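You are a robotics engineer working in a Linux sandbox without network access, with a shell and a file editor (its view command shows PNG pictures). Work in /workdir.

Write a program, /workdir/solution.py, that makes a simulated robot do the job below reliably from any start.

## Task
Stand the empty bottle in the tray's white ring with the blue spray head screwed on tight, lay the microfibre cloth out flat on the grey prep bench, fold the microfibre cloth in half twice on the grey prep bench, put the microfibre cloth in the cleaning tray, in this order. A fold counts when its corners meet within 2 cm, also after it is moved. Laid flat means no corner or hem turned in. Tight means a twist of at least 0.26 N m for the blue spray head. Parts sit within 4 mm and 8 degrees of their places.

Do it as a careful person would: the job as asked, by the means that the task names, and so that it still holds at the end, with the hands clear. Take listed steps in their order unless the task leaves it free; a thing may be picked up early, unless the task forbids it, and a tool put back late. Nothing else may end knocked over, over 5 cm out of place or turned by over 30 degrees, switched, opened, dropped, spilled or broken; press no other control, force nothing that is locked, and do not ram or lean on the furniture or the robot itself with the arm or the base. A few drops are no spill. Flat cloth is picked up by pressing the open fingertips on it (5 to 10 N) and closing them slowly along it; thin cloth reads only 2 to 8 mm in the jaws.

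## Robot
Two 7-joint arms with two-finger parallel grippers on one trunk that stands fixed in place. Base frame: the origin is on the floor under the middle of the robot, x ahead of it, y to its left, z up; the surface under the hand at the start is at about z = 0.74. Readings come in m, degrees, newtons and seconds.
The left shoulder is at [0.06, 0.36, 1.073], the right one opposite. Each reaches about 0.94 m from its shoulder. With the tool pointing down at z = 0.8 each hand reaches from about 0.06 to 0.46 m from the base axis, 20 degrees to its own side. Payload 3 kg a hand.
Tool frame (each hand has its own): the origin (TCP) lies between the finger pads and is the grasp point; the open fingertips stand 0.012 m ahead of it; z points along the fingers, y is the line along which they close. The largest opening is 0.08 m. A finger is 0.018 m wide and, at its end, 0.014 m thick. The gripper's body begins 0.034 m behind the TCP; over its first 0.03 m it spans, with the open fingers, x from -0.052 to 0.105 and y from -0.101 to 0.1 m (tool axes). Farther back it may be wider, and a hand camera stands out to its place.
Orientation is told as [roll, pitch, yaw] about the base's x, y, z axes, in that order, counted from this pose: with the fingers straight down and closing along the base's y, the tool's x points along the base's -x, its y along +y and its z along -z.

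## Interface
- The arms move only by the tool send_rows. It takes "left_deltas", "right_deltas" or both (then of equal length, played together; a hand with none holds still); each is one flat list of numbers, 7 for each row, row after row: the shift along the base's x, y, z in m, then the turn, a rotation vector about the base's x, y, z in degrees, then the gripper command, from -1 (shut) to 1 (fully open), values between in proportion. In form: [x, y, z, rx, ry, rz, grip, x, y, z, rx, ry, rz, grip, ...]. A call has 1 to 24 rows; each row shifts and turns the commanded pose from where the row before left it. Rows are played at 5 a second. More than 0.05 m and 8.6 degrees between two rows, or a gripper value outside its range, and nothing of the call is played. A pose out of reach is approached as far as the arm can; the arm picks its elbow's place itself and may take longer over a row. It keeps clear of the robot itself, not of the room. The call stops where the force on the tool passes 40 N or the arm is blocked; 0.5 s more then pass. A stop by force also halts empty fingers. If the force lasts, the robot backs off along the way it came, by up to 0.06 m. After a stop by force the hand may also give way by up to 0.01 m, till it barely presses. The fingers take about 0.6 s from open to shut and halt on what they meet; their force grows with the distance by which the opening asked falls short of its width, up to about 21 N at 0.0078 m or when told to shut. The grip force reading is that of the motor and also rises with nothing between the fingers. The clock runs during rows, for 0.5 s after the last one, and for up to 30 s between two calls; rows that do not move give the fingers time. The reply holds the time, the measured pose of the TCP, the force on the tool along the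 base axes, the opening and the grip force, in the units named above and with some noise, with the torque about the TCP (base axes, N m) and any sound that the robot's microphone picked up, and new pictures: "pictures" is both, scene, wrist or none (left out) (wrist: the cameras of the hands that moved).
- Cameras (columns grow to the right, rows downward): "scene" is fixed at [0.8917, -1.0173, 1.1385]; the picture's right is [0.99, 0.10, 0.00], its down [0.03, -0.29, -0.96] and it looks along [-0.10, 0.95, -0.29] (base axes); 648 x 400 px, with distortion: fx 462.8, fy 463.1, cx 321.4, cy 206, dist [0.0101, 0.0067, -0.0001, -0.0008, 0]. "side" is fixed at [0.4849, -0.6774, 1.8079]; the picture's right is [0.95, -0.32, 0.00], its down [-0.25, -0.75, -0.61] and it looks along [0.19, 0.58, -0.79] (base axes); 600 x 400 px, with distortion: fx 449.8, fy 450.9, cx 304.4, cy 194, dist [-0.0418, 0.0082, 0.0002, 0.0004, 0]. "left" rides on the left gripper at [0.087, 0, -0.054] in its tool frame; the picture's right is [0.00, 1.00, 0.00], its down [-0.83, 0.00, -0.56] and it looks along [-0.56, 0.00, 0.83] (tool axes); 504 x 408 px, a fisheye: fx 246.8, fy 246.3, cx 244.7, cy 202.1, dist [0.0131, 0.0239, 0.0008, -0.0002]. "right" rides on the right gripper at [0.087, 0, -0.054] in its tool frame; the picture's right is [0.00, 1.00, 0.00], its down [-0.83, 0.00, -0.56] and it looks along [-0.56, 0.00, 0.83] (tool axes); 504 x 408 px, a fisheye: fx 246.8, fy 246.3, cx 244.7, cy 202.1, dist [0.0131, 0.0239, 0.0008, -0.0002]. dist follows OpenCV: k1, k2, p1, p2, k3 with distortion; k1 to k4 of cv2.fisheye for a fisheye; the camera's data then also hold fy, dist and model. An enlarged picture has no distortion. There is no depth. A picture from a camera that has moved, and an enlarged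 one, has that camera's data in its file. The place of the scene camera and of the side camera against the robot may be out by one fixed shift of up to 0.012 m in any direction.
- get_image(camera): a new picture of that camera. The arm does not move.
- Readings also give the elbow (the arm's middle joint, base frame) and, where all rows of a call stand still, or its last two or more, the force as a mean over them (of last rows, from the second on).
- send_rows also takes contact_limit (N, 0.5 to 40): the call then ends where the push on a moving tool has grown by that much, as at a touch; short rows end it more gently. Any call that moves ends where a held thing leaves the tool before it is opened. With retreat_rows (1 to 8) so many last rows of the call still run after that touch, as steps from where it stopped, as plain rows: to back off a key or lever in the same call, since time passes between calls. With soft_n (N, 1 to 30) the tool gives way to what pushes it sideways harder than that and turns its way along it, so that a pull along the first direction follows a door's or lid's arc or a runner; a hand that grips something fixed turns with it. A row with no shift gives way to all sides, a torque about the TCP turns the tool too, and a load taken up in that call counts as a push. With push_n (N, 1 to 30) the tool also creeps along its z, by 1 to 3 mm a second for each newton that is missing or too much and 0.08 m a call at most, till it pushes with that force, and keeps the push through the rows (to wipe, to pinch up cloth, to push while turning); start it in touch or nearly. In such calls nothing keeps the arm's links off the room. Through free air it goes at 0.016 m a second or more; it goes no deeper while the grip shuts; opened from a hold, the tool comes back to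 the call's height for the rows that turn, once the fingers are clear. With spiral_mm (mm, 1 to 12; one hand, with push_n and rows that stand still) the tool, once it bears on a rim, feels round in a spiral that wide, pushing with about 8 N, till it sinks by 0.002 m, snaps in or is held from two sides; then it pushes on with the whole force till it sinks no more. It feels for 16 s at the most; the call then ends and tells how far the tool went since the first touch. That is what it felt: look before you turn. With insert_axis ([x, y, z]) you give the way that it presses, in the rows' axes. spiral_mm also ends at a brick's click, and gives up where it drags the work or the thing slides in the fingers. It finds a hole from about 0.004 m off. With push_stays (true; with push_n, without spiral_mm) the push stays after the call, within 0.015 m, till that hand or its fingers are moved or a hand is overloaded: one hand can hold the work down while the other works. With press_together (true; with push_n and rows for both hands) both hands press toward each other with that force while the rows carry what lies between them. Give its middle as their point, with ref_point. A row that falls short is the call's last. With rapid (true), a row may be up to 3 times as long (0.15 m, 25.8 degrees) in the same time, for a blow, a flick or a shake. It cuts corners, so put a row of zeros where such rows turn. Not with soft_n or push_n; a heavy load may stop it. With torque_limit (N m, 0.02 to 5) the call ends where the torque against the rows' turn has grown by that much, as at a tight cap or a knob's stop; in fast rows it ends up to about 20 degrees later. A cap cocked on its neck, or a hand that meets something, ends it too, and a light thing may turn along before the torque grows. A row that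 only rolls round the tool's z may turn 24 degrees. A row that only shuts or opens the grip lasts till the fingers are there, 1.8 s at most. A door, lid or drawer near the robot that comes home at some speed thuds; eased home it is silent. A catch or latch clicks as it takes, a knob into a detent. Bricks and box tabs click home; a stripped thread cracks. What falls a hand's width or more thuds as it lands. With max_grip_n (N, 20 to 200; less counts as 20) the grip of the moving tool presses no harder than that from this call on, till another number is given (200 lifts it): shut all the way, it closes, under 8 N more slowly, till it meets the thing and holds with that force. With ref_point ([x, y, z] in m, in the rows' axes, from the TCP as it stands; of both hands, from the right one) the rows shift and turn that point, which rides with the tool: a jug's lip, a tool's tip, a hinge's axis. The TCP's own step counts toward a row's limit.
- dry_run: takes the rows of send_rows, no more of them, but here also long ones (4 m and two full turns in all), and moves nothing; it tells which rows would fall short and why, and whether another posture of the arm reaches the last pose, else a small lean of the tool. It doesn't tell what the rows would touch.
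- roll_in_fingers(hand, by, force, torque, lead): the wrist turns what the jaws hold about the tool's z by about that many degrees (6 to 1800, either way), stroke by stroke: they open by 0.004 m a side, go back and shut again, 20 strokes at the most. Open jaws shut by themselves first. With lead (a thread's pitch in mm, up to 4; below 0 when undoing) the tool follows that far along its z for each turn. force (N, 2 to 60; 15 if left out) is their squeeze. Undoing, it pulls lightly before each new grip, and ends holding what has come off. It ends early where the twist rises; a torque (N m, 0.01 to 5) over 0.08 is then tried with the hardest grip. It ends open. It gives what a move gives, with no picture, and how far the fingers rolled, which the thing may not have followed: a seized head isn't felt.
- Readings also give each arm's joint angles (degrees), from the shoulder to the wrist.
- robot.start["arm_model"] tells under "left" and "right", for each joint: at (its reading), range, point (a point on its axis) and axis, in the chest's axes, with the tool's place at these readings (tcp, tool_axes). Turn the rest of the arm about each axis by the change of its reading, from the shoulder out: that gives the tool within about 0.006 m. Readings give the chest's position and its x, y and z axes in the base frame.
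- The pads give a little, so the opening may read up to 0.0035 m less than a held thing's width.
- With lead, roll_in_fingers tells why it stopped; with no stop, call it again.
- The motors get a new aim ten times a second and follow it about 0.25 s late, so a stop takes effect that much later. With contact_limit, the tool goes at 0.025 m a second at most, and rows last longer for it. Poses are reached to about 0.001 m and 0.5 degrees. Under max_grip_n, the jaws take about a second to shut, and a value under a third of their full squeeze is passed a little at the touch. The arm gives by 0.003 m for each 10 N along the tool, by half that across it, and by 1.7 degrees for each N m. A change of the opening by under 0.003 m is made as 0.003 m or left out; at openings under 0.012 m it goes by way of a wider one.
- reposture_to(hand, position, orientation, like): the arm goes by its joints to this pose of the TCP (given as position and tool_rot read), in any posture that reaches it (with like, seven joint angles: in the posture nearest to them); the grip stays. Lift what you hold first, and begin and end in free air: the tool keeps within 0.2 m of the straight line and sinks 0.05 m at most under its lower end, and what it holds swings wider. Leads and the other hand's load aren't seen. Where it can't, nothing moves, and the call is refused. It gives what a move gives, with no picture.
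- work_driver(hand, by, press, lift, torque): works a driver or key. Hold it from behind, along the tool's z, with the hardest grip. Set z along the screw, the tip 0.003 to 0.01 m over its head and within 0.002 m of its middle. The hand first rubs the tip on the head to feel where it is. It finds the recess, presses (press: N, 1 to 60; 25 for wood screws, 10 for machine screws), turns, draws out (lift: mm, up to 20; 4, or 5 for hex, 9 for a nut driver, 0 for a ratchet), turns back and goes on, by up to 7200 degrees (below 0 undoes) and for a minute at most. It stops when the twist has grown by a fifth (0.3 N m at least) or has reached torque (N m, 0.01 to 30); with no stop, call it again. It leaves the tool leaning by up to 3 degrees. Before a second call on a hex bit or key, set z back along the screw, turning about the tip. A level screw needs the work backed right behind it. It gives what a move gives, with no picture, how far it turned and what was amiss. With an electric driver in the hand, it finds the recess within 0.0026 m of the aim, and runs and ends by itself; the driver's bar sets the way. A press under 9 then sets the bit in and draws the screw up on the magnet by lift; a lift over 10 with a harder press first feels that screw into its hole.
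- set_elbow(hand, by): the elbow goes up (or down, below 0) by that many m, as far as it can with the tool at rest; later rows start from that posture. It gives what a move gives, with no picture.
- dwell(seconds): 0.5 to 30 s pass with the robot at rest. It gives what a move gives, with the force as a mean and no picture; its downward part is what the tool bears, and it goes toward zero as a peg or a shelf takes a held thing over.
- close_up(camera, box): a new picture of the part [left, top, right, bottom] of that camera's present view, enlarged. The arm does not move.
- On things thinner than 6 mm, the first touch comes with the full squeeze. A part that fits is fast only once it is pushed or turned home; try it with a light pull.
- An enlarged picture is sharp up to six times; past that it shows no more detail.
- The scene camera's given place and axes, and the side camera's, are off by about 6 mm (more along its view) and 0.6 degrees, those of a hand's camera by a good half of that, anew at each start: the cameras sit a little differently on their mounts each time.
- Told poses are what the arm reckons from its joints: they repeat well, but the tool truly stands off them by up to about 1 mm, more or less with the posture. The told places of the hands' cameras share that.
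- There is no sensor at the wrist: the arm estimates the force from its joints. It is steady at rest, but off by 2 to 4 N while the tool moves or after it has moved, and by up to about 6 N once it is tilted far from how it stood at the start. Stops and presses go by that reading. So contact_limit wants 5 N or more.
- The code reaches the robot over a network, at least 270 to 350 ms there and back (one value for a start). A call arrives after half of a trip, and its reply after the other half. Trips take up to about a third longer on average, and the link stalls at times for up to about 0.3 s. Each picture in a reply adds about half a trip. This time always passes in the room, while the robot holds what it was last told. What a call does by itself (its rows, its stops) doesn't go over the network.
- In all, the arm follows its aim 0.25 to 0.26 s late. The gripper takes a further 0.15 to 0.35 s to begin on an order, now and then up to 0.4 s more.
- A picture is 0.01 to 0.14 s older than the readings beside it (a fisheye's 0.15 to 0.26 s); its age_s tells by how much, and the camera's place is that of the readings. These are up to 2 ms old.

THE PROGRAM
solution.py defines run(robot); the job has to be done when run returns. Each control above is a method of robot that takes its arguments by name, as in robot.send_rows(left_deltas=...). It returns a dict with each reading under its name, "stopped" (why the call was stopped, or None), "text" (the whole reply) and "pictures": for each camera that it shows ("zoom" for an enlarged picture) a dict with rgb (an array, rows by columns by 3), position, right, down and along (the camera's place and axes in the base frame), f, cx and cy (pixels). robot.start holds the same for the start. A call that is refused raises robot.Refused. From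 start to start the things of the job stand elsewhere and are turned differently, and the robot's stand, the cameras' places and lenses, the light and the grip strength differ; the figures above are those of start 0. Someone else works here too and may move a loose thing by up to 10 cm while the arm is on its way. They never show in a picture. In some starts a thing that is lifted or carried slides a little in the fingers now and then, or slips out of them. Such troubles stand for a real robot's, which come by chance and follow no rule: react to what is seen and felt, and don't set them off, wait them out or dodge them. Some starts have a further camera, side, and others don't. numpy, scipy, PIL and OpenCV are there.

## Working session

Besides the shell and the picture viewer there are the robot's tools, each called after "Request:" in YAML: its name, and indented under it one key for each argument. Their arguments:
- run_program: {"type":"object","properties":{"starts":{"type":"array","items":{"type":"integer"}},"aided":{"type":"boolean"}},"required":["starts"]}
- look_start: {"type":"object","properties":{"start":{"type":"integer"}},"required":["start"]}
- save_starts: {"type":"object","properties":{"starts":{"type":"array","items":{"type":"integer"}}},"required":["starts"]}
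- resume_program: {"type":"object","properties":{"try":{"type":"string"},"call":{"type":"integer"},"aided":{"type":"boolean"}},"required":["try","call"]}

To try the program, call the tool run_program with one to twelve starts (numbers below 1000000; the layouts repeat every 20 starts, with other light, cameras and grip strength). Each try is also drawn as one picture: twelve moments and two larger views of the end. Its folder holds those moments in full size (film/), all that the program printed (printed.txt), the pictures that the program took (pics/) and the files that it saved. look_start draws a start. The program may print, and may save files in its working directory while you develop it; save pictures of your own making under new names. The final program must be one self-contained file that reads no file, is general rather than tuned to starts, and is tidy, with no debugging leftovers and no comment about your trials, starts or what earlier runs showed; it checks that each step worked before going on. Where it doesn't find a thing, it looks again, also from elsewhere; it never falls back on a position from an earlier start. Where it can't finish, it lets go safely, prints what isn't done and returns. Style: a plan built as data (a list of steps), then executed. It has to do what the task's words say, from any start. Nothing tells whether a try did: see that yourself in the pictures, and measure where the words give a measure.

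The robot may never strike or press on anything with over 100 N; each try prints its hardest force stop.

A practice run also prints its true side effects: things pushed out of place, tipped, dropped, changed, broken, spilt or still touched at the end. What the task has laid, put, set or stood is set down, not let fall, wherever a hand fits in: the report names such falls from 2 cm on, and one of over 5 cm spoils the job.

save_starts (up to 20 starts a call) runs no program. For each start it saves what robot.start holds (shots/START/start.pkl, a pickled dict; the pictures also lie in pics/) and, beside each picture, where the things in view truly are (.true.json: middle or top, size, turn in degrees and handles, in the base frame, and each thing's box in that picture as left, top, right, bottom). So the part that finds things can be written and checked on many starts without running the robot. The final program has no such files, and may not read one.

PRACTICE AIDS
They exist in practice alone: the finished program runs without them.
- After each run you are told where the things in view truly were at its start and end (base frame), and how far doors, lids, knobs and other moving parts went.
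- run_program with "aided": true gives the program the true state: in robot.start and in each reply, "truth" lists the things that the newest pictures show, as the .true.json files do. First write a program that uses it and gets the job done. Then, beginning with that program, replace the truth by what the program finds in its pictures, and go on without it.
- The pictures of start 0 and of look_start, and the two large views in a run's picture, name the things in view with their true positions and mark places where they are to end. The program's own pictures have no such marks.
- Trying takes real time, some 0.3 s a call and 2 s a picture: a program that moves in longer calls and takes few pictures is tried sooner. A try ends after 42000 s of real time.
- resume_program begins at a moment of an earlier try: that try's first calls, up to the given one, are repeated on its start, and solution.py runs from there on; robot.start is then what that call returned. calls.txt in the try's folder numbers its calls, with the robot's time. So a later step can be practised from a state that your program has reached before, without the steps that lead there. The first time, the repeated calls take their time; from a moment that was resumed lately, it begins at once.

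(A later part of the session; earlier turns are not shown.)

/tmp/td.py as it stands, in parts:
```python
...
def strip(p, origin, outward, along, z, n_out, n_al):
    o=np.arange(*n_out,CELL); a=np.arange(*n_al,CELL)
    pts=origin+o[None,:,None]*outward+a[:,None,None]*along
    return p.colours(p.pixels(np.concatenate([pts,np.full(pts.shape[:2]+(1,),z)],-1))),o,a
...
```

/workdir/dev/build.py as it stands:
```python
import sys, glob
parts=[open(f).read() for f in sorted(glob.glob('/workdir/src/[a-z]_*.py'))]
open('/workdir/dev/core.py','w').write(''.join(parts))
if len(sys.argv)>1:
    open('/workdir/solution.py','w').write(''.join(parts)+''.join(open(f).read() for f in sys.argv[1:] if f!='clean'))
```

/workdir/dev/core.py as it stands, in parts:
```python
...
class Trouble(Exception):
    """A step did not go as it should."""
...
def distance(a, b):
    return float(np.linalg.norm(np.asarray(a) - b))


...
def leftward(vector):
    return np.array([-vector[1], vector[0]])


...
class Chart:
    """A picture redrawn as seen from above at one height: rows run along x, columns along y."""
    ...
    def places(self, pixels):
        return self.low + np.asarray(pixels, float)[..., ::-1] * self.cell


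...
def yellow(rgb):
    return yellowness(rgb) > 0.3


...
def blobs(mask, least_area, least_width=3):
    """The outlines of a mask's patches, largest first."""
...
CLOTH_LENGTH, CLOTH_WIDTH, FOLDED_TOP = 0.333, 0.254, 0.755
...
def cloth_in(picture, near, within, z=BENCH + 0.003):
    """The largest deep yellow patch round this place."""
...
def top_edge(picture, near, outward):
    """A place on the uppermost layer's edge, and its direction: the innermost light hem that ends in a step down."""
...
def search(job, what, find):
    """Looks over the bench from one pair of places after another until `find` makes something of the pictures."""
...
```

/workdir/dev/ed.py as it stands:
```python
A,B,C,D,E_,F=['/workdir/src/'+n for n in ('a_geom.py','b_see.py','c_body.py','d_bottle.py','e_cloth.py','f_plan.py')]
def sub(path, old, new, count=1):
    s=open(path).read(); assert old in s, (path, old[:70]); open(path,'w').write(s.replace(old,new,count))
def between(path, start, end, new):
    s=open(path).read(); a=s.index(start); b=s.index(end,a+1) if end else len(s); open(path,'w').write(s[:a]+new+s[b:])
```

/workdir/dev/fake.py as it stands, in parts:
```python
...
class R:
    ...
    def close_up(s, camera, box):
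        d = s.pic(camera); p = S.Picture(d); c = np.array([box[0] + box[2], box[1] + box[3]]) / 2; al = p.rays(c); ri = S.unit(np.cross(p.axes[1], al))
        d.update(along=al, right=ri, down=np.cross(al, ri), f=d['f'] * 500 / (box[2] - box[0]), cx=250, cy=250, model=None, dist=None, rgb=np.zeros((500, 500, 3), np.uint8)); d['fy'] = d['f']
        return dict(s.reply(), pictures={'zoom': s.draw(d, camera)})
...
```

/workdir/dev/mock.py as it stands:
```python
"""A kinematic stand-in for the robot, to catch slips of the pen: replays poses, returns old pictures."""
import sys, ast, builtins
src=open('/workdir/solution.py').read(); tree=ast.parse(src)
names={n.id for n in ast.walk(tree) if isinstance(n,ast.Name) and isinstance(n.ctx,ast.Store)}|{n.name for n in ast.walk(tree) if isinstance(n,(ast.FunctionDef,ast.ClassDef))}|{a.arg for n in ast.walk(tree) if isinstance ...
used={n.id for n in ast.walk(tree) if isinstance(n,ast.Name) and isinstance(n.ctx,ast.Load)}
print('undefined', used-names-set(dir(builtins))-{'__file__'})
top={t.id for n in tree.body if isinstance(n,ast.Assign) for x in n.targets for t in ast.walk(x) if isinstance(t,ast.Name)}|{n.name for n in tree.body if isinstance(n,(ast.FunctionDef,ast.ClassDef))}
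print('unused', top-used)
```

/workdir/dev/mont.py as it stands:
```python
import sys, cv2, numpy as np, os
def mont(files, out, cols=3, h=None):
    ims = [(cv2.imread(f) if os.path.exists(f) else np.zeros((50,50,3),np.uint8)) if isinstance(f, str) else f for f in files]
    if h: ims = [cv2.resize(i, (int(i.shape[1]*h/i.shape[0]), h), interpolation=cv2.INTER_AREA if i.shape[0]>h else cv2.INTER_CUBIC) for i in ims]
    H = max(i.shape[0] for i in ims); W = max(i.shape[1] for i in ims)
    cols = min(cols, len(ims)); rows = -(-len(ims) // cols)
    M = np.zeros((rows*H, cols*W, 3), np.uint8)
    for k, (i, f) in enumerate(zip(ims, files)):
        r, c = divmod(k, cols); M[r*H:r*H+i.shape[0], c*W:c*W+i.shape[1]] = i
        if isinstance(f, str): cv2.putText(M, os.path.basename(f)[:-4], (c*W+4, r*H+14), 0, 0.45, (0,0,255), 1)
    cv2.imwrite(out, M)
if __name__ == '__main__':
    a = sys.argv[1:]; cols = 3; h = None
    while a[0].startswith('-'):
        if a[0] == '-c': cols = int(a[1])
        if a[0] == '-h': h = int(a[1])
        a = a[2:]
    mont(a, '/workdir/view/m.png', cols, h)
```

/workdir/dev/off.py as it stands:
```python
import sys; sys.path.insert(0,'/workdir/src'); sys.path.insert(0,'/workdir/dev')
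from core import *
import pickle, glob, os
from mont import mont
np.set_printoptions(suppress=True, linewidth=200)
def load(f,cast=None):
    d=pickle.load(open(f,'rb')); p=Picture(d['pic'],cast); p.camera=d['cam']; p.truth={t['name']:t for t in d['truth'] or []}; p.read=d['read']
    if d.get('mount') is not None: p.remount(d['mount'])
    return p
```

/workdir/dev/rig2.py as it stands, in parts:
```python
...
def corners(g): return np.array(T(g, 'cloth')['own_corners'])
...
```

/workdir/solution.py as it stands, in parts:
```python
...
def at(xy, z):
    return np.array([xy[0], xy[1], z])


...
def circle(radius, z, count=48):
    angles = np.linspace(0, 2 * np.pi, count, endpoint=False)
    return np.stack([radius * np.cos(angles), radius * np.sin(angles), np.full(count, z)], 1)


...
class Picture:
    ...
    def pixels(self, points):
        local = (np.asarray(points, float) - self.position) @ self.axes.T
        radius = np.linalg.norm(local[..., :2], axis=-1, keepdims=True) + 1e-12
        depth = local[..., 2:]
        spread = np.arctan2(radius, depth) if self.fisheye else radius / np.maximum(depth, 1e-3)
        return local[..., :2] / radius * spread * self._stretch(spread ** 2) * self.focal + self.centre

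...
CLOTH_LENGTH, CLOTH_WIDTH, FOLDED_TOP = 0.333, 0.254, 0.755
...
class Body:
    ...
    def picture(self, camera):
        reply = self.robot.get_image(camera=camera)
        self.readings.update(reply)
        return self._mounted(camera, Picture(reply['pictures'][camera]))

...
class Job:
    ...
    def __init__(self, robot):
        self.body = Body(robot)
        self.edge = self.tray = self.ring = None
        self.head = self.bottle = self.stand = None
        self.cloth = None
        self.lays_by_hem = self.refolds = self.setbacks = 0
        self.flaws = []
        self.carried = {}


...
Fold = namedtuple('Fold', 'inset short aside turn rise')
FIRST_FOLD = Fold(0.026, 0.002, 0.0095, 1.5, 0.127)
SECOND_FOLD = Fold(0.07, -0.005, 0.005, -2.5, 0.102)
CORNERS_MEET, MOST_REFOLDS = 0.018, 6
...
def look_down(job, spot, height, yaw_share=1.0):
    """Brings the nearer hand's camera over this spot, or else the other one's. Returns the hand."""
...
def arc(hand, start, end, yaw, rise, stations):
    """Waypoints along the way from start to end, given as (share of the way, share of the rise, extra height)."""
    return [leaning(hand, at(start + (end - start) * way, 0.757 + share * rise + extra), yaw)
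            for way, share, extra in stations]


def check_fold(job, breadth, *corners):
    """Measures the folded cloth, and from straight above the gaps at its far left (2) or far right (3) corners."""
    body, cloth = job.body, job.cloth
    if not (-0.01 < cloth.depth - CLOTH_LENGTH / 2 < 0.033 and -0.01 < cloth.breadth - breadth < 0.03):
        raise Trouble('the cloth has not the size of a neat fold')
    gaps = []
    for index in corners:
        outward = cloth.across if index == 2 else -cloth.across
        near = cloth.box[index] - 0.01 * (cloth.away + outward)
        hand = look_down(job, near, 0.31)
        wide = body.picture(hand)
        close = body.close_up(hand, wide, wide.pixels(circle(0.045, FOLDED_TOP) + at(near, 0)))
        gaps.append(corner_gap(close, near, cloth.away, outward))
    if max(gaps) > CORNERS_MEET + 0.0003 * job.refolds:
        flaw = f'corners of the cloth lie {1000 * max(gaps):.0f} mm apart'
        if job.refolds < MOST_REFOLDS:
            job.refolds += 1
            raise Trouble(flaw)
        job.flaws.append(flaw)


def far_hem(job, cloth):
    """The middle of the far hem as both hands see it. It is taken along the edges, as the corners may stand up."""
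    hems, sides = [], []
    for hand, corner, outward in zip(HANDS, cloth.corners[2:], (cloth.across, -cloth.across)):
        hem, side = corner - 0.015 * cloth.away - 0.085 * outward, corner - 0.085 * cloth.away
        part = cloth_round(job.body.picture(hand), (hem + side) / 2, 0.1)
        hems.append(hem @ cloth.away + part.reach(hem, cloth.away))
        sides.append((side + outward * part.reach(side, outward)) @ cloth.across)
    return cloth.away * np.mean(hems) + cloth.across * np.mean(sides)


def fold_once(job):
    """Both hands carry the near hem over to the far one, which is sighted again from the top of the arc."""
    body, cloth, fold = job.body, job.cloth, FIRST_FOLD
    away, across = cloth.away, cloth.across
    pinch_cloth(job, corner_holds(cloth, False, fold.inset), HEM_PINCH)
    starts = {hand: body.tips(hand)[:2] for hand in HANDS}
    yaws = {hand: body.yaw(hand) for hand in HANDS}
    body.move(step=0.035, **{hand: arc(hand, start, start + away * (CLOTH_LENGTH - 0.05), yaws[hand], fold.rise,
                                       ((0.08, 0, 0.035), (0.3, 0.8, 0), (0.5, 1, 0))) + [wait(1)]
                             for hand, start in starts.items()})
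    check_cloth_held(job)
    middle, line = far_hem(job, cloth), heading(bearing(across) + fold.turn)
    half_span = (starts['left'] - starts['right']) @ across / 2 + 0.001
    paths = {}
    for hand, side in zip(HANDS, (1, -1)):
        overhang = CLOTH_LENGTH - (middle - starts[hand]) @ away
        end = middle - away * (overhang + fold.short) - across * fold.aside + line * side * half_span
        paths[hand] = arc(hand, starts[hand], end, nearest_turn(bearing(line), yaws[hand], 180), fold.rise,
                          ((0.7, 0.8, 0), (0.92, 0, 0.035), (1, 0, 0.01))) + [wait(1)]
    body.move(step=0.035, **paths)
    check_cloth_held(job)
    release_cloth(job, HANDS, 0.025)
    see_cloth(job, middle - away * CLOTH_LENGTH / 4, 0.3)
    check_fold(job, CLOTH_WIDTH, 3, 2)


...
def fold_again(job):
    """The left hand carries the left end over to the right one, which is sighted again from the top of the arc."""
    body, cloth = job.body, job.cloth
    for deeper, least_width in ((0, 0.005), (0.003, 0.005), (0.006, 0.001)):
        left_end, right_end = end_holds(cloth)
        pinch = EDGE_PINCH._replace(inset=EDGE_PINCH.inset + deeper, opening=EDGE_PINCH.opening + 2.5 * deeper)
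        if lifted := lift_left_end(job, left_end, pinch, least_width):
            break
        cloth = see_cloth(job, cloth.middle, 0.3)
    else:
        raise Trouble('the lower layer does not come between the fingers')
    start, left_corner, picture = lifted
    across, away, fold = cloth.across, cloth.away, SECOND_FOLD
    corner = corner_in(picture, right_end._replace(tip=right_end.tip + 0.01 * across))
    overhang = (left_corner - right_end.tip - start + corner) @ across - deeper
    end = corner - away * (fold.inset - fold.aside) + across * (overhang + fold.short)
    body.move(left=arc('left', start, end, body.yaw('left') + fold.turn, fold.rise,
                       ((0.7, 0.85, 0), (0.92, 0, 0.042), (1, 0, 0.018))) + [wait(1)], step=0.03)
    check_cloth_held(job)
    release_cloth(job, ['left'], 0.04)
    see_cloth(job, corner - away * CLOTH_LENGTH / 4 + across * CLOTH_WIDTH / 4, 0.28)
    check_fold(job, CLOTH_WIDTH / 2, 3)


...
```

```bash
cd /workdir; cat > /tmp/e4.py <<'EOF'
import sys; sys.path.insert(0,'/workdir/dev')
from ed import *
between(B, 'def corner_gap', None, '''def layer_corners(picture, near, away, outward):
    """The corners of the layers at this place: two in the outline and, last, that of the uppermost layer."""
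    chart = Chart(picture, near - 0.045, near + 0.045, FOLDED_TOP, 0.0005)
    outlines = blobs(yellow(chart.rgb) & chart.seen, 2000)
    if not outlines:
        raise Trouble('the cloth is not where it was')
    outline = chart.places(outlines[0])
    tips = [outline[np.argmax(outline @ way)] for way in (away + 0.3 * outward, outward + 0.3 * away)]
    corner = away * (tips[0] @ away) + outward * (tips[1] @ outward)
    side, side_way = top_edge(picture, corner - 0.028 * away, outward)
    front, front_way = top_edge(picture, side + 0.028 * away - 0.015 * outward, away)
    top = side + side_way * ((front - side) @ leftward(front_way)) / (side_way @ leftward(front_way))
    return np.array([*tips, top])
''')
EOF
python /tmp/e4.py; python dev/build.py; cat > dev/sf.py <<'EOF'
from off import *
import re
R=[]
for run in sorted(glob.glob('/workdir/runs/05[012]_start*')):
    L=open(run+'/log.txt').read().split('\n'); pics=[]; on=False
    for l in L:
        if l.startswith('=='): on=l.strip()=='== fold the cloth in half'; pics=[]
        if on and ' PIC ' in l and ('check_fold' in l or 'see_cloth' in l): pics.append(l.split()[2])
        if l.startswith('## f1') and sum('check_fold' in p for p in pics)==2:
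            v=[list(map(int,m.split())) for m in re.findall(r'\(([^)]*)\)',l)]
            sc=[p for p in pics if 'see_cloth' in p][-1]; p=load(f'{run}/{sc}.pkl')
            cl=cloth_in(p,np.array(p.truth['microfibre cloth']['centre'][:2]),0.32)
            out=[]
            for idx,w in zip((3,2),[p for p in pics if 'check_fold' in p]):
                pw=load(f'{run}/{w}.pkl'); pc=load('%s/%03d_check_fold.pkl'%(run,int(w[:3])+1),pw.cast)
                outward=cl.across if idx==2 else -cl.across; near=cl.box[idx]-0.01*(cl.away+outward)
                t=layer_corners(pc,near,cl.away,outward); out.append(((t[0]-t[2])@cl.away*1000, max(distance(a,b) for a in t for b in t)*1000))
            print(run[-3:],'F' if 'FAILED' in l else ' ','right true %4d est %5.1f gap %4.1f | left true %4d est %5.1f gap %4.1f'%(-v[0][0],*out[0],-v[1][0],*out[1]),l.split('est')[-1]); R.append((-v[0][0],out[0][0],-v[1][0],out[1][0]))
R=np.array(R); print(np.polyfit(R[:,1],R[:,0],1), np.std(R[:,0]-np.polyval(np.polyfit(R[:,1],R[:,0],1),R[:,1])), R[:,0].std())
EOF
cd dev; python sf.py
```

```text
201   right true    3 est   0.5 gap  1.3 | left true   -6 est   2.7 gap 14.0  2 14
201   right true    5 est  -3.5 gap 13.2 | left true   -4 est   0.3 gap 12.1  12 12
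202 F right true    9 est   9.5 gap 16.0 | left true   -9 est   1.1 gap 18.4  16 18
202 F right true    9 est   5.1 gap 24.8 | left true   -7 est   1.3 gap 17.0  25 17
202   right true   12 est  10.5 gap 12.5 | left true   -3 est   0.1 gap  8.2  12 8
203   right true    8 est   7.0 gap 14.7 | left true   -2 est  -1.2 gap  6.4  15 10
204 F right true   14 est   1.2 gap 19.4 | left true  -14 est   2.5 gap 20.6  19 21
204   right true    8 est   6.4 gap 17.0 | left true   -1 est   0.5 gap  7.3  17 7
206   right true   11 est  12.0 gap 15.6 | left true    1 est   0.1 gap  3.1  16 4
207   right true    8 est   7.5 gap 11.1 | left true   -1 est   0.8 gap  9.0  11 7
208 F right true   14 est   6.0 gap 20.5 | left true  -12 est   1.2 gap 18.4  20 19
209 F right true   12 est  11.0 gap 13.4 | left true   19 est  18.5 gap 18.9  13 19
209   right true   12 est  12.7 gap 17.8 | left true    3 est   4.1 gap 11.2  18 11
210 F right true   11 est  10.0 gap 19.0 | left true  -17 est  -0.8 gap 28.0  19 28
210 F right true   21 est  19.6 gap 24.1 | left true    1 est   1.2 gap  7.1  24 7
211 F right true   10 est   7.3 gap 14.2 | left true  -14 est   1.7 gap 19.1  14 19
211 F right true   15 est  13.8 gap 19.2 | left true   -2 est  -1.3 gap  7.6  20 7
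212   right true   10 est  10.2 gap 16.8 | left true   -8 est   1.5 gap 15.7  17 16
213 F right true   -7 est   0.4 gap  4.2 | left true  -22 est   0.5 gap 25.0  4 25
213 F right true   17 est  16.4 gap 21.6 | left true   -4 est  -0.6 gap 19.1  21 19
214   right true   -2 est   1.3 gap  5.2 | left true   -7 est   1.3 gap 11.7  5 11
215   right true    3 est   1.3 gap  1.7 | left true   -7 est   0.3 gap 14.6  2 15
215   right true    2 est   1.2 gap  1.3 | left true   -8 est   1.5 gap 16.7  1 17
216   right true  -10 est   0.8 gap  2.0 | left true   -7 est   1.7 gap 11.0  2 11
217   right true    4 est   3.3 gap 12.3 | left true  -11 est   2.0 gap 18.1  12 18
217   right true    7 est   5.8 gap 14.8 | left true    1 est  -0.7 gap 10.6  15 11
218   right true    2 est  -0.9 gap  4.0 | left true   -5 est   0.4 gap 11.0  4 11
219   right true    1 est   0.0 gap  2.4 | left true   -8 est  -1.1 gap 14.8  1 15
219   right true    7 est   6.1 gap 11.8 | left true   -6 est   0.8 gap 14.0  12 14
220   right true    2 est  -1.1 gap  9.3 | left true    0 est   1.0 gap 12.8  9 13
220   right true    9 est   7.7 gap 17.2 | left true   -6 est   2.0 gap 12.4  17 11
221   right true   -3 est   0.2 gap  1.0 | left true   -9 est   0.8 gap 14.2  1 14
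222   right true    0 est   1.0 gap  1.7 | left true    5 est   3.8 gap  5.3  2 6
222   right true   -4 est   0.5 gap  0.7 | left true  -11 est   2.5 gap 15.9  1 16
223   right true   -2 est   0.9 gap  1.8 | left true   -3 est   1.3 gap  9.0  2 9
223   right true    5 est   4.8 gap 11.7 | left true    0 est  -3.2 gap  6.1  11 6
224   right true    5 est  -1.3 gap  9.2 | left true  -13 est   0.0 gap 16.0  10 17
224   right true    4 est   1.3 gap  1.8 | left true  -11 est   1.2 gap 14.8  2 15
225   right true    2 est   0.2 gap  1.2 | left true    1 est   3.2 gap  8.6  1 9
226 F right true    8 est   8.3 gap 18.4 | left true    5 est   4.2 gap 16.5  19 17
226   right true    3 est   1.3 gap  2.3 | left true   -8 est   1.9 gap 17.4  3 16
230   right true    9 est   7.8 gap 13.7 | left true   -3 est  -2.0 gap 13.9  14 14
231   right true   -3 est  -0.0 gap  3.0 | left true   -9 est   0.5 gap 14.2  4 13
232 F right true    2 est  -0.8 gap  3.9 | left true   -7 est   0.2 gap 20.0  4 20
233 F right true    8 est   8.5 gap 24.7 | left true   -8 est   1.2 gap 18.8  25 19
234   right true   -1 est   1.3 gap  2.9 | left true   -6 est   0.2 gap 12.1  3 12
234   right true   -1 est   0.2 gap  0.9 | left true   -1 est   0.9 gap  7.8  1 5
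235   right true    5 est   4.1 gap 16.8 | left true   -5 est  -4.4 gap 14.2  17 14
242   right true    3 est   1.5 gap  2.2 | left true    1 est   0.1 gap  9.1  3 9
[0.98714102 0.83054131] 3.615144800394168 6.210791216116974
```

```bash
cd /workdir/dev; cat > sim2.py <<'EOF'
import glob,re,numpy as np
rows=[]
for run in sorted(glob.glob('/workdir/runs/05[012]_start*')):
    a0=2 if '/050' in run else 5; s=0
    for l in open(run+'/log.txt'):
        v=[list(map(int,m.split())) for m in re.findall(r'\(([^)]*)\)',l)] if l.startswith('## ') else []
        if l.startswith('## f1') and v: s=max(-v[0][0]-1,0)
        for st in ('f2','tray'):
            if l.startswith('## '+st) and len(v)==3 and abs(v[1][0])<15: rows.append((st,a0,s,np.array([[0,0,int(re.search(r' z(\d+)',l)[1])]]+v,float)))
for S,T,P in [((-8,-7,9),(1,-7,12),(3,5,20)),((-4,-4,9),(-2,-7,12),(5,8,15)),((-3,-4,12),(6,-6,14),(6,9,20)),((-8,-6,14),(6,-5,12),(4,11,17)),((-5,-7,11),(3,-8,12),(2,5,21)),((-1,-1,14),(2,0,17),(4,16,20)),((4,0,13),(4,-2,19),(1,12,21)),((-4,-4,13),(2,-6,17),(1,8,20)),((-12,-2,12),(-2,-2,9),(4,10,13)),((-11,-3,10),(4,-1,10),(8,10,12)),((-6,-2,11),(5,-6,8),(8,6,14)),((-4,-9,8),(1,-10,16),(0,3,24))]:
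    rows.append(('tray',5,max(-S[0]-1,0),np.array([(0,0,6),S,T,P],float)))
def ev(a,k,dy):
    out={}
    for st,a0,s,c in rows:
        c=c.copy(); c[2:,0]+=(a-k*s)-a0; c[2:,1]+=dy; d=c[:,None]-c[None]
        out.setdefault(st,[]).append((np.linalg.norm(d[...,:2],axis=-1).max(),np.linalg.norm(d,axis=-1).max()))
    return ' | '.join('%s n%d xy %.1f >19:%d  3d %.1f >20:%d'%(st,len(v),np.mean(v,0)[0],(np.array(v)[:,0]>19).sum(),np.mean(v,0)[1],(np.array(v)[:,1]>20).sum()) for st,v in out.items())
for a,k,dy in [(5,0,0),(2,0,0),(5,0,-2.5),(2,0,-2.5),(4,.7,0),(4,.7,-1.5),(4,.7,-2.5),(4,.7,-4),(5,.5,-2.5),(5,.7,-2.5),(6,.7,-2.5),(4,.4,-2.5),(3,.4,-2.5),(6,.5,-2)]: print(a,k,dy,ev(a,k,dy))
EOF
python sim2.py
```

```text
5 0 0 f2 n29 xy 17.2 >19:11  3d 22.1 >20:13 | tray n33 xy 16.2 >19:4  3d 19.1 >20:13
2 0 0 f2 n29 xy 17.2 >19:11  3d 22.6 >20:15 | tray n33 xy 15.7 >19:3  3d 18.6 >20:10
5 0 -2.5 f2 n29 xy 17.7 >19:11  3d 22.2 >20:15 | tray n33 xy 15.6 >19:1  3d 18.3 >20:4
2 0 -2.5 f2 n29 xy 17.6 >19:12  3d 22.8 >20:16 | tray n33 xy 15.2 >19:1  3d 18.0 >20:4
4 0.7 0 f2 n29 xy 17.6 >19:13  3d 23.0 >20:19 | tray n33 xy 15.4 >19:2  3d 18.4 >20:10
4 0.7 -1.5 f2 n29 xy 17.7 >19:14  3d 23.1 >20:19 | tray n33 xy 15.1 >19:1  3d 18.1 >20:6
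4 0.7 -2.5 f2 n29 xy 17.9 >19:14  3d 23.2 >20:19 | tray n33 xy 15.1 >19:1  3d 18.0 >20:5
4 0.7 -4 f2 n29 xy 18.4 >19:15  3d 23.5 >20:21 | tray n33 xy 15.2 >19:2  3d 17.9 >20:6
5 0.5 -2.5 f2 n29 xy 17.7 >19:12  3d 22.6 >20:16 | tray n33 xy 15.1 >19:1  3d 17.8 >20:5
5 0.7 -2.5 f2 n29 xy 17.8 >19:13  3d 22.9 >20:19 | tray n33 xy 15.1 >19:1  3d 17.9 >20:5
6 0.7 -2.5 f2 n29 xy 17.8 >19:13  3d 22.7 >20:17 | tray n33 xy 15.1 >19:1  3d 17.8 >20:6
4 0.4 -2.5 f2 n29 xy 17.7 >19:12  3d 22.7 >20:17 | tray n33 xy 15.1 >19:1  3d 17.9 >20:4
3 0.4 -2.5 f2 n29 xy 17.7 >19:14  3d 23.0 >20:19 | tray n33 xy 15.1 >19:1  3d 17.9 >20:5
6 0.5 -2 f2 n29 xy 17.6 >19:11  3d 22.4 >20:14 | tray n33 xy 15.2 >19:0  3d 18.0 >20:5
```

```bash
cd /workdir; head -5 runs/053_start300/calls.txt | cut -c1-300; for s in 300 303 307; do echo == $s; grep -n -i -B2 -A1 "passed\|40 N\|force on\|force of" runs/053_start$s/calls.txt | cut -c1-260 | head -30; done
```

```text
1 2.4 s send_rows
2 2.7 s get_image
3 3.3 s get_image
4 3.9 s get_image
5 4.5 s get_image
== 300
== 303
== 307
```

```bash
cd /workdir; grep -v "send_rows$\|get_image$\|close_up$" runs/053_start30[037]/calls.txt | head; grep -H -i "40 N\|passed 40\|force on the tool" runs/05[012]_start*/log.txt | cut -c1-330 | head -30
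```

```text
runs/053_start300/calls.txt:22 29.9 s set_elbow
runs/053_start300/calls.txt:116 232.3 s set_elbow
runs/053_start300/calls.txt:126 255.9 s set_elbow
runs/053_start300/calls.txt:129 262.4 s set_elbow
runs/053_start303/calls.txt:22 27.8 s set_elbow
runs/053_start307/calls.txt:22 29.9 s set_elbow
runs/053_start307/calls.txt:137 276.0 s set_elbow
runs/053_start307/calls.txt:210 469.3 s set_elbow
runs/050_start201/log.txt:84 feed_tube/lower_to_touch L(633 -4 815) y88 w42.9 R(635 -6 946) y120 w18.9 T0.28/0.06 b(633 -6 822) y-94 t0 h(631 0 869) y-60 t0 stopped in row 23 (right hand): the force on the tool changed by as much as was asked; the commanded pose now lies on the row's line, as far along as the tool g
runs/050_start201/log.txt:158 stand_in_ring/lower_to_touch L(634 499 931) y0 w18.9 R(430 -360 1080) y30 w80.0 T0.12/-0.05 b(632 499 826) y53 t0 h(626 499 860) y0 t0 stopped in row 10 (left hand): the force on the tool changed by as much as was asked; the commanded pose now lies on the row's line, as far along as the tool go
runs/050_start201/log.txt:274 pinch_cloth/close_on_cloth L(387 285 755) y-88 w25.0 R(394 48 755) y91 w25.0 (384 38 3) (700 58 2) (697 305 6) (377 292 5) 0.98 top14 stops so far: 1, the hardest at 50 N stopped in row 4 (left hand): the force on the tool passed its limit at 50 N (the readings are from after the stop); the commande
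runs/050_start201/log.txt:308 pinch_cloth/close_on_cloth L(388 294 754) y-88 w25.0 R(392 67 754) y91 w26.2 (699 51 6) (381 61 19) (377 306 9) (693 305 9) 0.98 top19 stops so far: 2, the hardest at 50 N stopped in row 4 (left hand): the force on the tool passed its limit at 48 N (the readings are from after the stop); the command
runs/050_start201/log.txt:630 pinch_cloth/close_on_cloth L(391 314 754) y-90 w25.9 R(391 81 755) y89 w26.2 (697 58 2) (379 72 16) (380 324 4) (704 308 3) 0.98 top16 stops so far: 3, the hardest at 50 N stopped in row 4 (left hand): the force on the tool passed its limit at 43 N (the readings are from after the stop); the command
runs/050_start202/log.txt:84 feed_tube/lower_to_touch L(640 86 815) y89 w42.5 R(641 84 944) y103 w18.9 T0.19/0.07 b(639 84 822) y-56 t0 h(640 89 869) y-77 t0 stopped in row 23 (right hand): the force on the tool changed by as much as was asked; the commanded pose now lies on the row's line, as far along as the tool g
runs/050_start202/log.txt:160 stand_in_ring/lower_to_touch L(684 550 932) y0 w18.9 R(430 -360 1080) y30 w80.0 T-0.07/-0.04 b(683 550 826) y-70 t0 h(689 550 860) y180 t0 stopped in row 10 (left hand): the force on the tool changed by as much as was asked; the commanded pose now lies on the row's line, as far along as the tool go
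runs/050_start202/log.txt:692 open_out/lay_down L(342 340 1108) y-90 w2.2 R(340 130 1112) y90 w2.2 (316 114 77) (340 126 384) (340 338 363) (316 362 60) 0.13 top384 stopped in row 1 (right hand): the force on the tool changed by as much as was asked; the commanded pose now lies on the row's line, as far along as the tool go
runs/050_start203/log.txt:83 feed_tube/lower_to_touch L(642 84 815) y89 w42.9 R(642 81 937) y69 w19.0 T0.07/0.14 b(642 80 822) y-126 t0 h(644 86 861) y-111 t0 stopped in row 24 (right hand): the force on the tool changed by as much as was asked; the commanded pose now lies on the row's line, as far along as the tool g
runs/050_start203/log.txt:160 stand_in_ring/lower_to_touch L(632 551 930) y0 w19.0 R(430 -360 1080) y30 w80.1 T0.00/0.13 b(632 550 826) y-106 t0 h(638 550 860) y180 t0 stopped in row 10 (left hand): the force on the tool changed by as much as was asked; the commanded pose now lies on the row's line, as far along as the tool go
runs/050_start203/log.txt:529 open_out/lay_down L(320 343 1109) y-89 w3.4 R(316 126 1112) y90 w2.3 (316 119 379) (341 130 70) (339 379 76) (315 345 357) 0.14 top379 stopped in row 1 (left hand): the force on the tool changed by as much as was asked; the commanded pose now lies on the row's line, as far along as the tool got
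runs/050_start204/log.txt:86 feed_tube/lower_to_touch L(633 15 815) y90 w44.1 R(633 15 937) y75 w19.0 T-0.02/0.13 b(633 15 822) y-90 t0 h(634 20 861) y-104 t0 stopped in row 24 (right hand): the force on the tool changed by as much as was asked; the commanded pose now lies on the row's line, as far along as the tool g
runs/050_start204/log.txt:156 stand_in_ring/lower_to_touch L(582 501 932) y0 w19.0 R(430 -360 1080) y30 w80.2 T-0.04/-0.04 b(583 501 826) y-79 t0 h(589 501 860) y-180 t0 stopped in row 10 (left hand): the force on the tool changed by as much as was asked; the commanded pose now lies on the row's line, as far along as the tool go
runs/050_start206/log.txt:80 feed_tube/lower_to_touch L(538 1 816) y86 w42.4 R(538 -2 937) y59 w19.0 T0.02/0.09 b(538 -2 822) y-89 t0 h(541 3 861) y-121 t0 stopped in row 24 (right hand): the force on the tool changed by as much as was asked; the commanded pose now lies on the row's line, as far along as the tool g
runs/050_start206/log.txt:156 stand_in_ring/lower_to_touch L(534 500 932) y0 w19.0 R(430 -361 1080) y29 w80.0 T0.13/0.17 b(534 500 826) y-58 t0 h(540 500 860) y-180 t0 stopped in row 10 (left hand): the force on the tool changed by as much as was asked; the commanded pose now lies on the row's line, as far along as the tool go
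runs/050_start206/log.txt:524 pinch_cloth/close_on_cloth L(380 272 754) y-91 w31.7 R(380 65 754) y88 w31.8 (372 297 7) (705 291 5) (699 40 17) (365 40 4) 1.0 top17 stops so far: 1, the hardest at 40 N stopped in row 3 (left hand): the force on the tool passed its limit at 40 N (the readings are from after the stop); the commande
runs/050_start206/log.txt:526 pinch_cloth/close_on_cloth L(380 272 755) y-91 w2.2 R(379 65 755) y88 w2.2 (373 296 13) (693 291 5) (686 38 16) (378 52 23) 0.96 top23 stops so far: 1, the hardest at 40 N
runs/050_start206/log.txt:529 fold_once L(522 269 883) y-91 w2.2 R(522 62 884) y88 w2.2 (528 295 143) (692 290 4) (689 40 16) (521 49 152) 0.59 top152 stops so far: 1, the hardest at 40 N
runs/050_start206/log.txt:532 fold_once L(672 259 766) y-93 w2.2 R(657 50 766) y86 w2.2 (679 284 25) (693 290 3) (693 41 18) (656 37 34) 0.51 top34 stops so far: 1, the hardest at 40 N
runs/050_start206/log.txt:535 fold_once/release_cloth L(672 259 877) y-93 w25.3 R(657 50 877) y86 w25.3 (691 284 6) (692 292 3) (694 43 14) (683 32 15) 0.52 top19 stops so far: 1, the hardest at 40 N
runs/050_start206/log.txt:539 travel_alone/go L(607 97 962) y-89 w79.7 R(429 -361 1079) y30 w80.0 (691 284 6) (692 292 3) (694 43 14) (683 32 15) 0.52 top19 stops so far: 1, the hardest at 40 N
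runs/050_start206/log.txt:542 travel_alone/go L(683 -27 972) y-89 w79.7 R(430 -360 1080) y30 w80.0 (691 284 6) (692 292 3) (694 43 14) (683 32 15) 0.52 top19 stops so far: 1, the hardest at 40 N
runs/050_start206/log.txt:545 travel_alone/go L(682 222 972) y-89 w79.7 R(430 -360 1080) y30 w80.0 (691 284 6) (692 292 3) (694 43 14) (683 32 15) 0.52 top19 stops so far: 1, the hardest at 40 N
runs/050_start206/log.txt:550 travel_alone/go L(620 283 869) y-180 w79.7 R(430 -360 1080) y30 w80.0 (691 284 6) (692 292 3) (694 43 14) (683 32 15) 0.52 top19 stops so far: 1, the hardest at 40 N
runs/050_start206/log.txt:553 pinch_cloth/close_on_cloth L(621 283 759) y-180 w30.6 R(430 -360 1080) y30 w80.0 (691 284 6) (692 292 3) (694 43 14) (683 32 15) 0.52 top19 stops so far: 1, the hardest at 40 N
runs/050_start206/log.txt:561 pinch_cloth/close_on_cloth L(624 283 757) y-179 w8.2 R(429 -360 1080) y30 w80.0 (693 290 11) (692 297 9) (694 47 14) (683 37 14) 0.49 top19 stops so far: 1, the hardest at 40 N
runs/050_start206/log.txt:564 fold_again/lift_left_end L(621 179 852) y-179 w3.4 R(430 -360 1080) y30 w80.0 (691 184 108) (673 218 107) (694 47 14) (683 37 14) 0.33 top114 stops so far: 1, the hardest at 40 N
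runs/050_start206/log.txt:567 fold_again L(622 44 771) y-182 w3.4 R(429 -360 1080) y30 w80.0 (690 28 26) (686 33 25) (697 36 7) (685 28 14) 0.26 top43 stops so far: 1, the hardest at 40 N
runs/050_start206/log.txt:570 fold_again/release_cloth L(621 44 878) y-182 w40.3 R(430 -360 1080) y30 w80.0 (692 21 12) (691 32 17) (698 35 4) (687 25 8) 0.27 top34 stops so far: 1, the hardest at 40 N
runs/050_start206/log.txt:574 travel_alone/go L(606 31 936) y-90 w80.0 R(430 -360 1080) y30 w80.0 (692 21 12) (691 32 17) (698 35 4) (687 25 8) 0.27 top34 stops so far: 1, the hardest at 40 N
```

```bash
cd /workdir; cat > /tmp/e5.py <<'EOF'
import sys; sys.path.insert(0,'/workdir/dev')
from ed import *
sub(D, "        self.cloth = None\n", "        self.cloth = None\n        self.shortfall = 0.0\n")
sub(E_, "SECOND_FOLD = Fold(0.07, -0.005, 0.005, -2.5, 0.102)", "SECOND_FOLD = Fold(0.07, -0.007, 0.0055, -2.5, 0.102)")
between(E_, 'def check_fold', 'def far_hem', '''def check_fold(job, breadth, *corners):
    """Measures the folded cloth, and from straight above the gaps at its far left (2) or far right (3) corners.

    Returns the layers' corners at each of these.
    """
    body, cloth = job.body, job.cloth
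    if not (-0.01 < cloth.depth - CLOTH_LENGTH / 2 < 0.033 and -0.01 < cloth.breadth - breadth < 0.03):
        raise Trouble('the cloth has not the size of a neat fold')
    stacks = []
    for index in corners:
        outward = cloth.across if index == 2 else -cloth.across
        near = cloth.box[index] - 0.01 * (cloth.away + outward)
        hand = look_down(job, near, 0.31)
        wide = body.picture(hand)
        close = body.close_up(hand, wide, wide.pixels(circle(0.045, FOLDED_TOP) + at(near, 0)))
        stacks.append(layer_corners(close, near, cloth.away, outward))
    gap = max(distance(one, other) for stack in stacks for one in stack for other in stack)
    if gap > CORNERS_MEET + 0.0003 * job.refolds:
        flaw = f'corners of the cloth lie {1000 * gap:.0f} mm apart'
        if job.refolds < MOST_REFOLDS:
            job.refolds += 1
            raise Trouble(flaw)
        job.flaws.append(flaw)
    return stacks


''')
sub(E_, "    check_fold(job, CLOTH_WIDTH, 3, 2)\n", "    (outermost, _, uppermost), _ = check_fold(job, CLOTH_WIDTH, 3, 2)\n    job.shortfall = max((outermost - uppermost) @ away, 0)\n")
sub(E_, '''    """The left hand carries the left end over to the right one, which is sighted again from the top of the arc."""
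''', '''    """The left hand carries the left end over to the right one, which is sighted again from the top of the arc.

    Where the first fold left the upper layer short at the right end, it aims between the two corners there.
    """
''')
sub(E_, "    end = corner - away * (fold.inset - fold.aside) + across", "    end = corner - away * (fold.inset - fold.aside + job.shortfall / 2) + across")
EOF
python /tmp/e5.py; sed -i 's/^_gap0 = corner_gap.*/_est = []/; /^def corner_gap/,+1d' dev/x3.py; python dev/build.py dev/hook.py; python dev/mock.py; python dev/fake.py 1 | tail -5; python dev/build.py clean; awk 'length>120' solution.py; diff sol_053.py solution.py; cp solution.py sol_054.py
```

```text
undefined set()
unused {'_S', 'run'}
fold1 [170 170] 170.0
fold_again t195 xy 217 3d 217
stow_cloth t229 xy 224 3d 224
Done.
t 232.39999999999998
526,527c526,527
< def corner_gap(picture, near, away, outward):
<     """How far apart the layers' corners lie at this place: those in the outline and that of the uppermost layer."""
---
> def layer_corners(picture, near, away, outward):
>     """The corners of the layers at this place: two in the outline and, last, that of the uppermost layer."""
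537,538c537,538
<     tips.append(side + side_way * ((front - side) @ leftward(front_way)) / (side_way @ leftward(front_way)))
<     return max(distance(one, other) for one in tips for other in tips)
---
>     top = side + side_way * ((front - side) @ leftward(front_way)) / (side_way @ leftward(front_way))
>     return np.array([*tips, top])
828a829
>         self.shortfall = 0.0
1306c1307
< SECOND_FOLD = Fold(0.07, -0.005, 0.005, -2.5, 0.102)
---
> SECOND_FOLD = Fold(0.07, -0.007, 0.0055, -2.5, 0.102)
1730c1731,1734
<     """Measures the folded cloth, and from straight above the gaps at its far left (2) or far right (3) corners."""
---
>     """Measures the folded cloth, and from straight above the gaps at its far left (2) or far right (3) corners.
> 
>     Returns the layers' corners at each of these.
>     """
1734c1738
<     gaps = []
---
>     stacks = []
1741,1743c1745,1748
<         gaps.append(corner_gap(close, near, cloth.away, outward))
<     if max(gaps) > CORNERS_MEET + 0.0003 * job.refolds:
<         flaw = f'corners of the cloth lie {1000 * max(gaps):.0f} mm apart'
---
>         stacks.append(layer_corners(close, near, cloth.away, outward))
>     gap = max(distance(one, other) for stack in stacks for one in stack for other in stack)
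>     if gap > CORNERS_MEET + 0.0003 * job.refolds:
>         flaw = f'corners of the cloth lie {1000 * gap:.0f} mm apart'
1747a1753
>     return stacks
1784c1790,1791
<     check_fold(job, CLOTH_WIDTH, 3, 2)
---
>     (outermost, _, uppermost), _ = check_fold(job, CLOTH_WIDTH, 3, 2)
>     job.shortfall = max((outermost - uppermost) @ away, 0)
1815c1822,1825
<     """The left hand carries the left end over to the right one, which is sighted again from the top of the arc."""
---
>     """The left hand carries the left end over to the right one, which is sighted again from the top of the arc.
> 
>     Where the first fold left the upper layer short at the right end, it aims between the two corners there.
>     """
1829c1839
<     end = corner - away * (fold.inset - fold.aside) + across * (overhang + fold.short)
---
>     end = corner - away * (fold.inset - fold.aside + job.shortfall / 2) + across * (overhang + fold.short)
```

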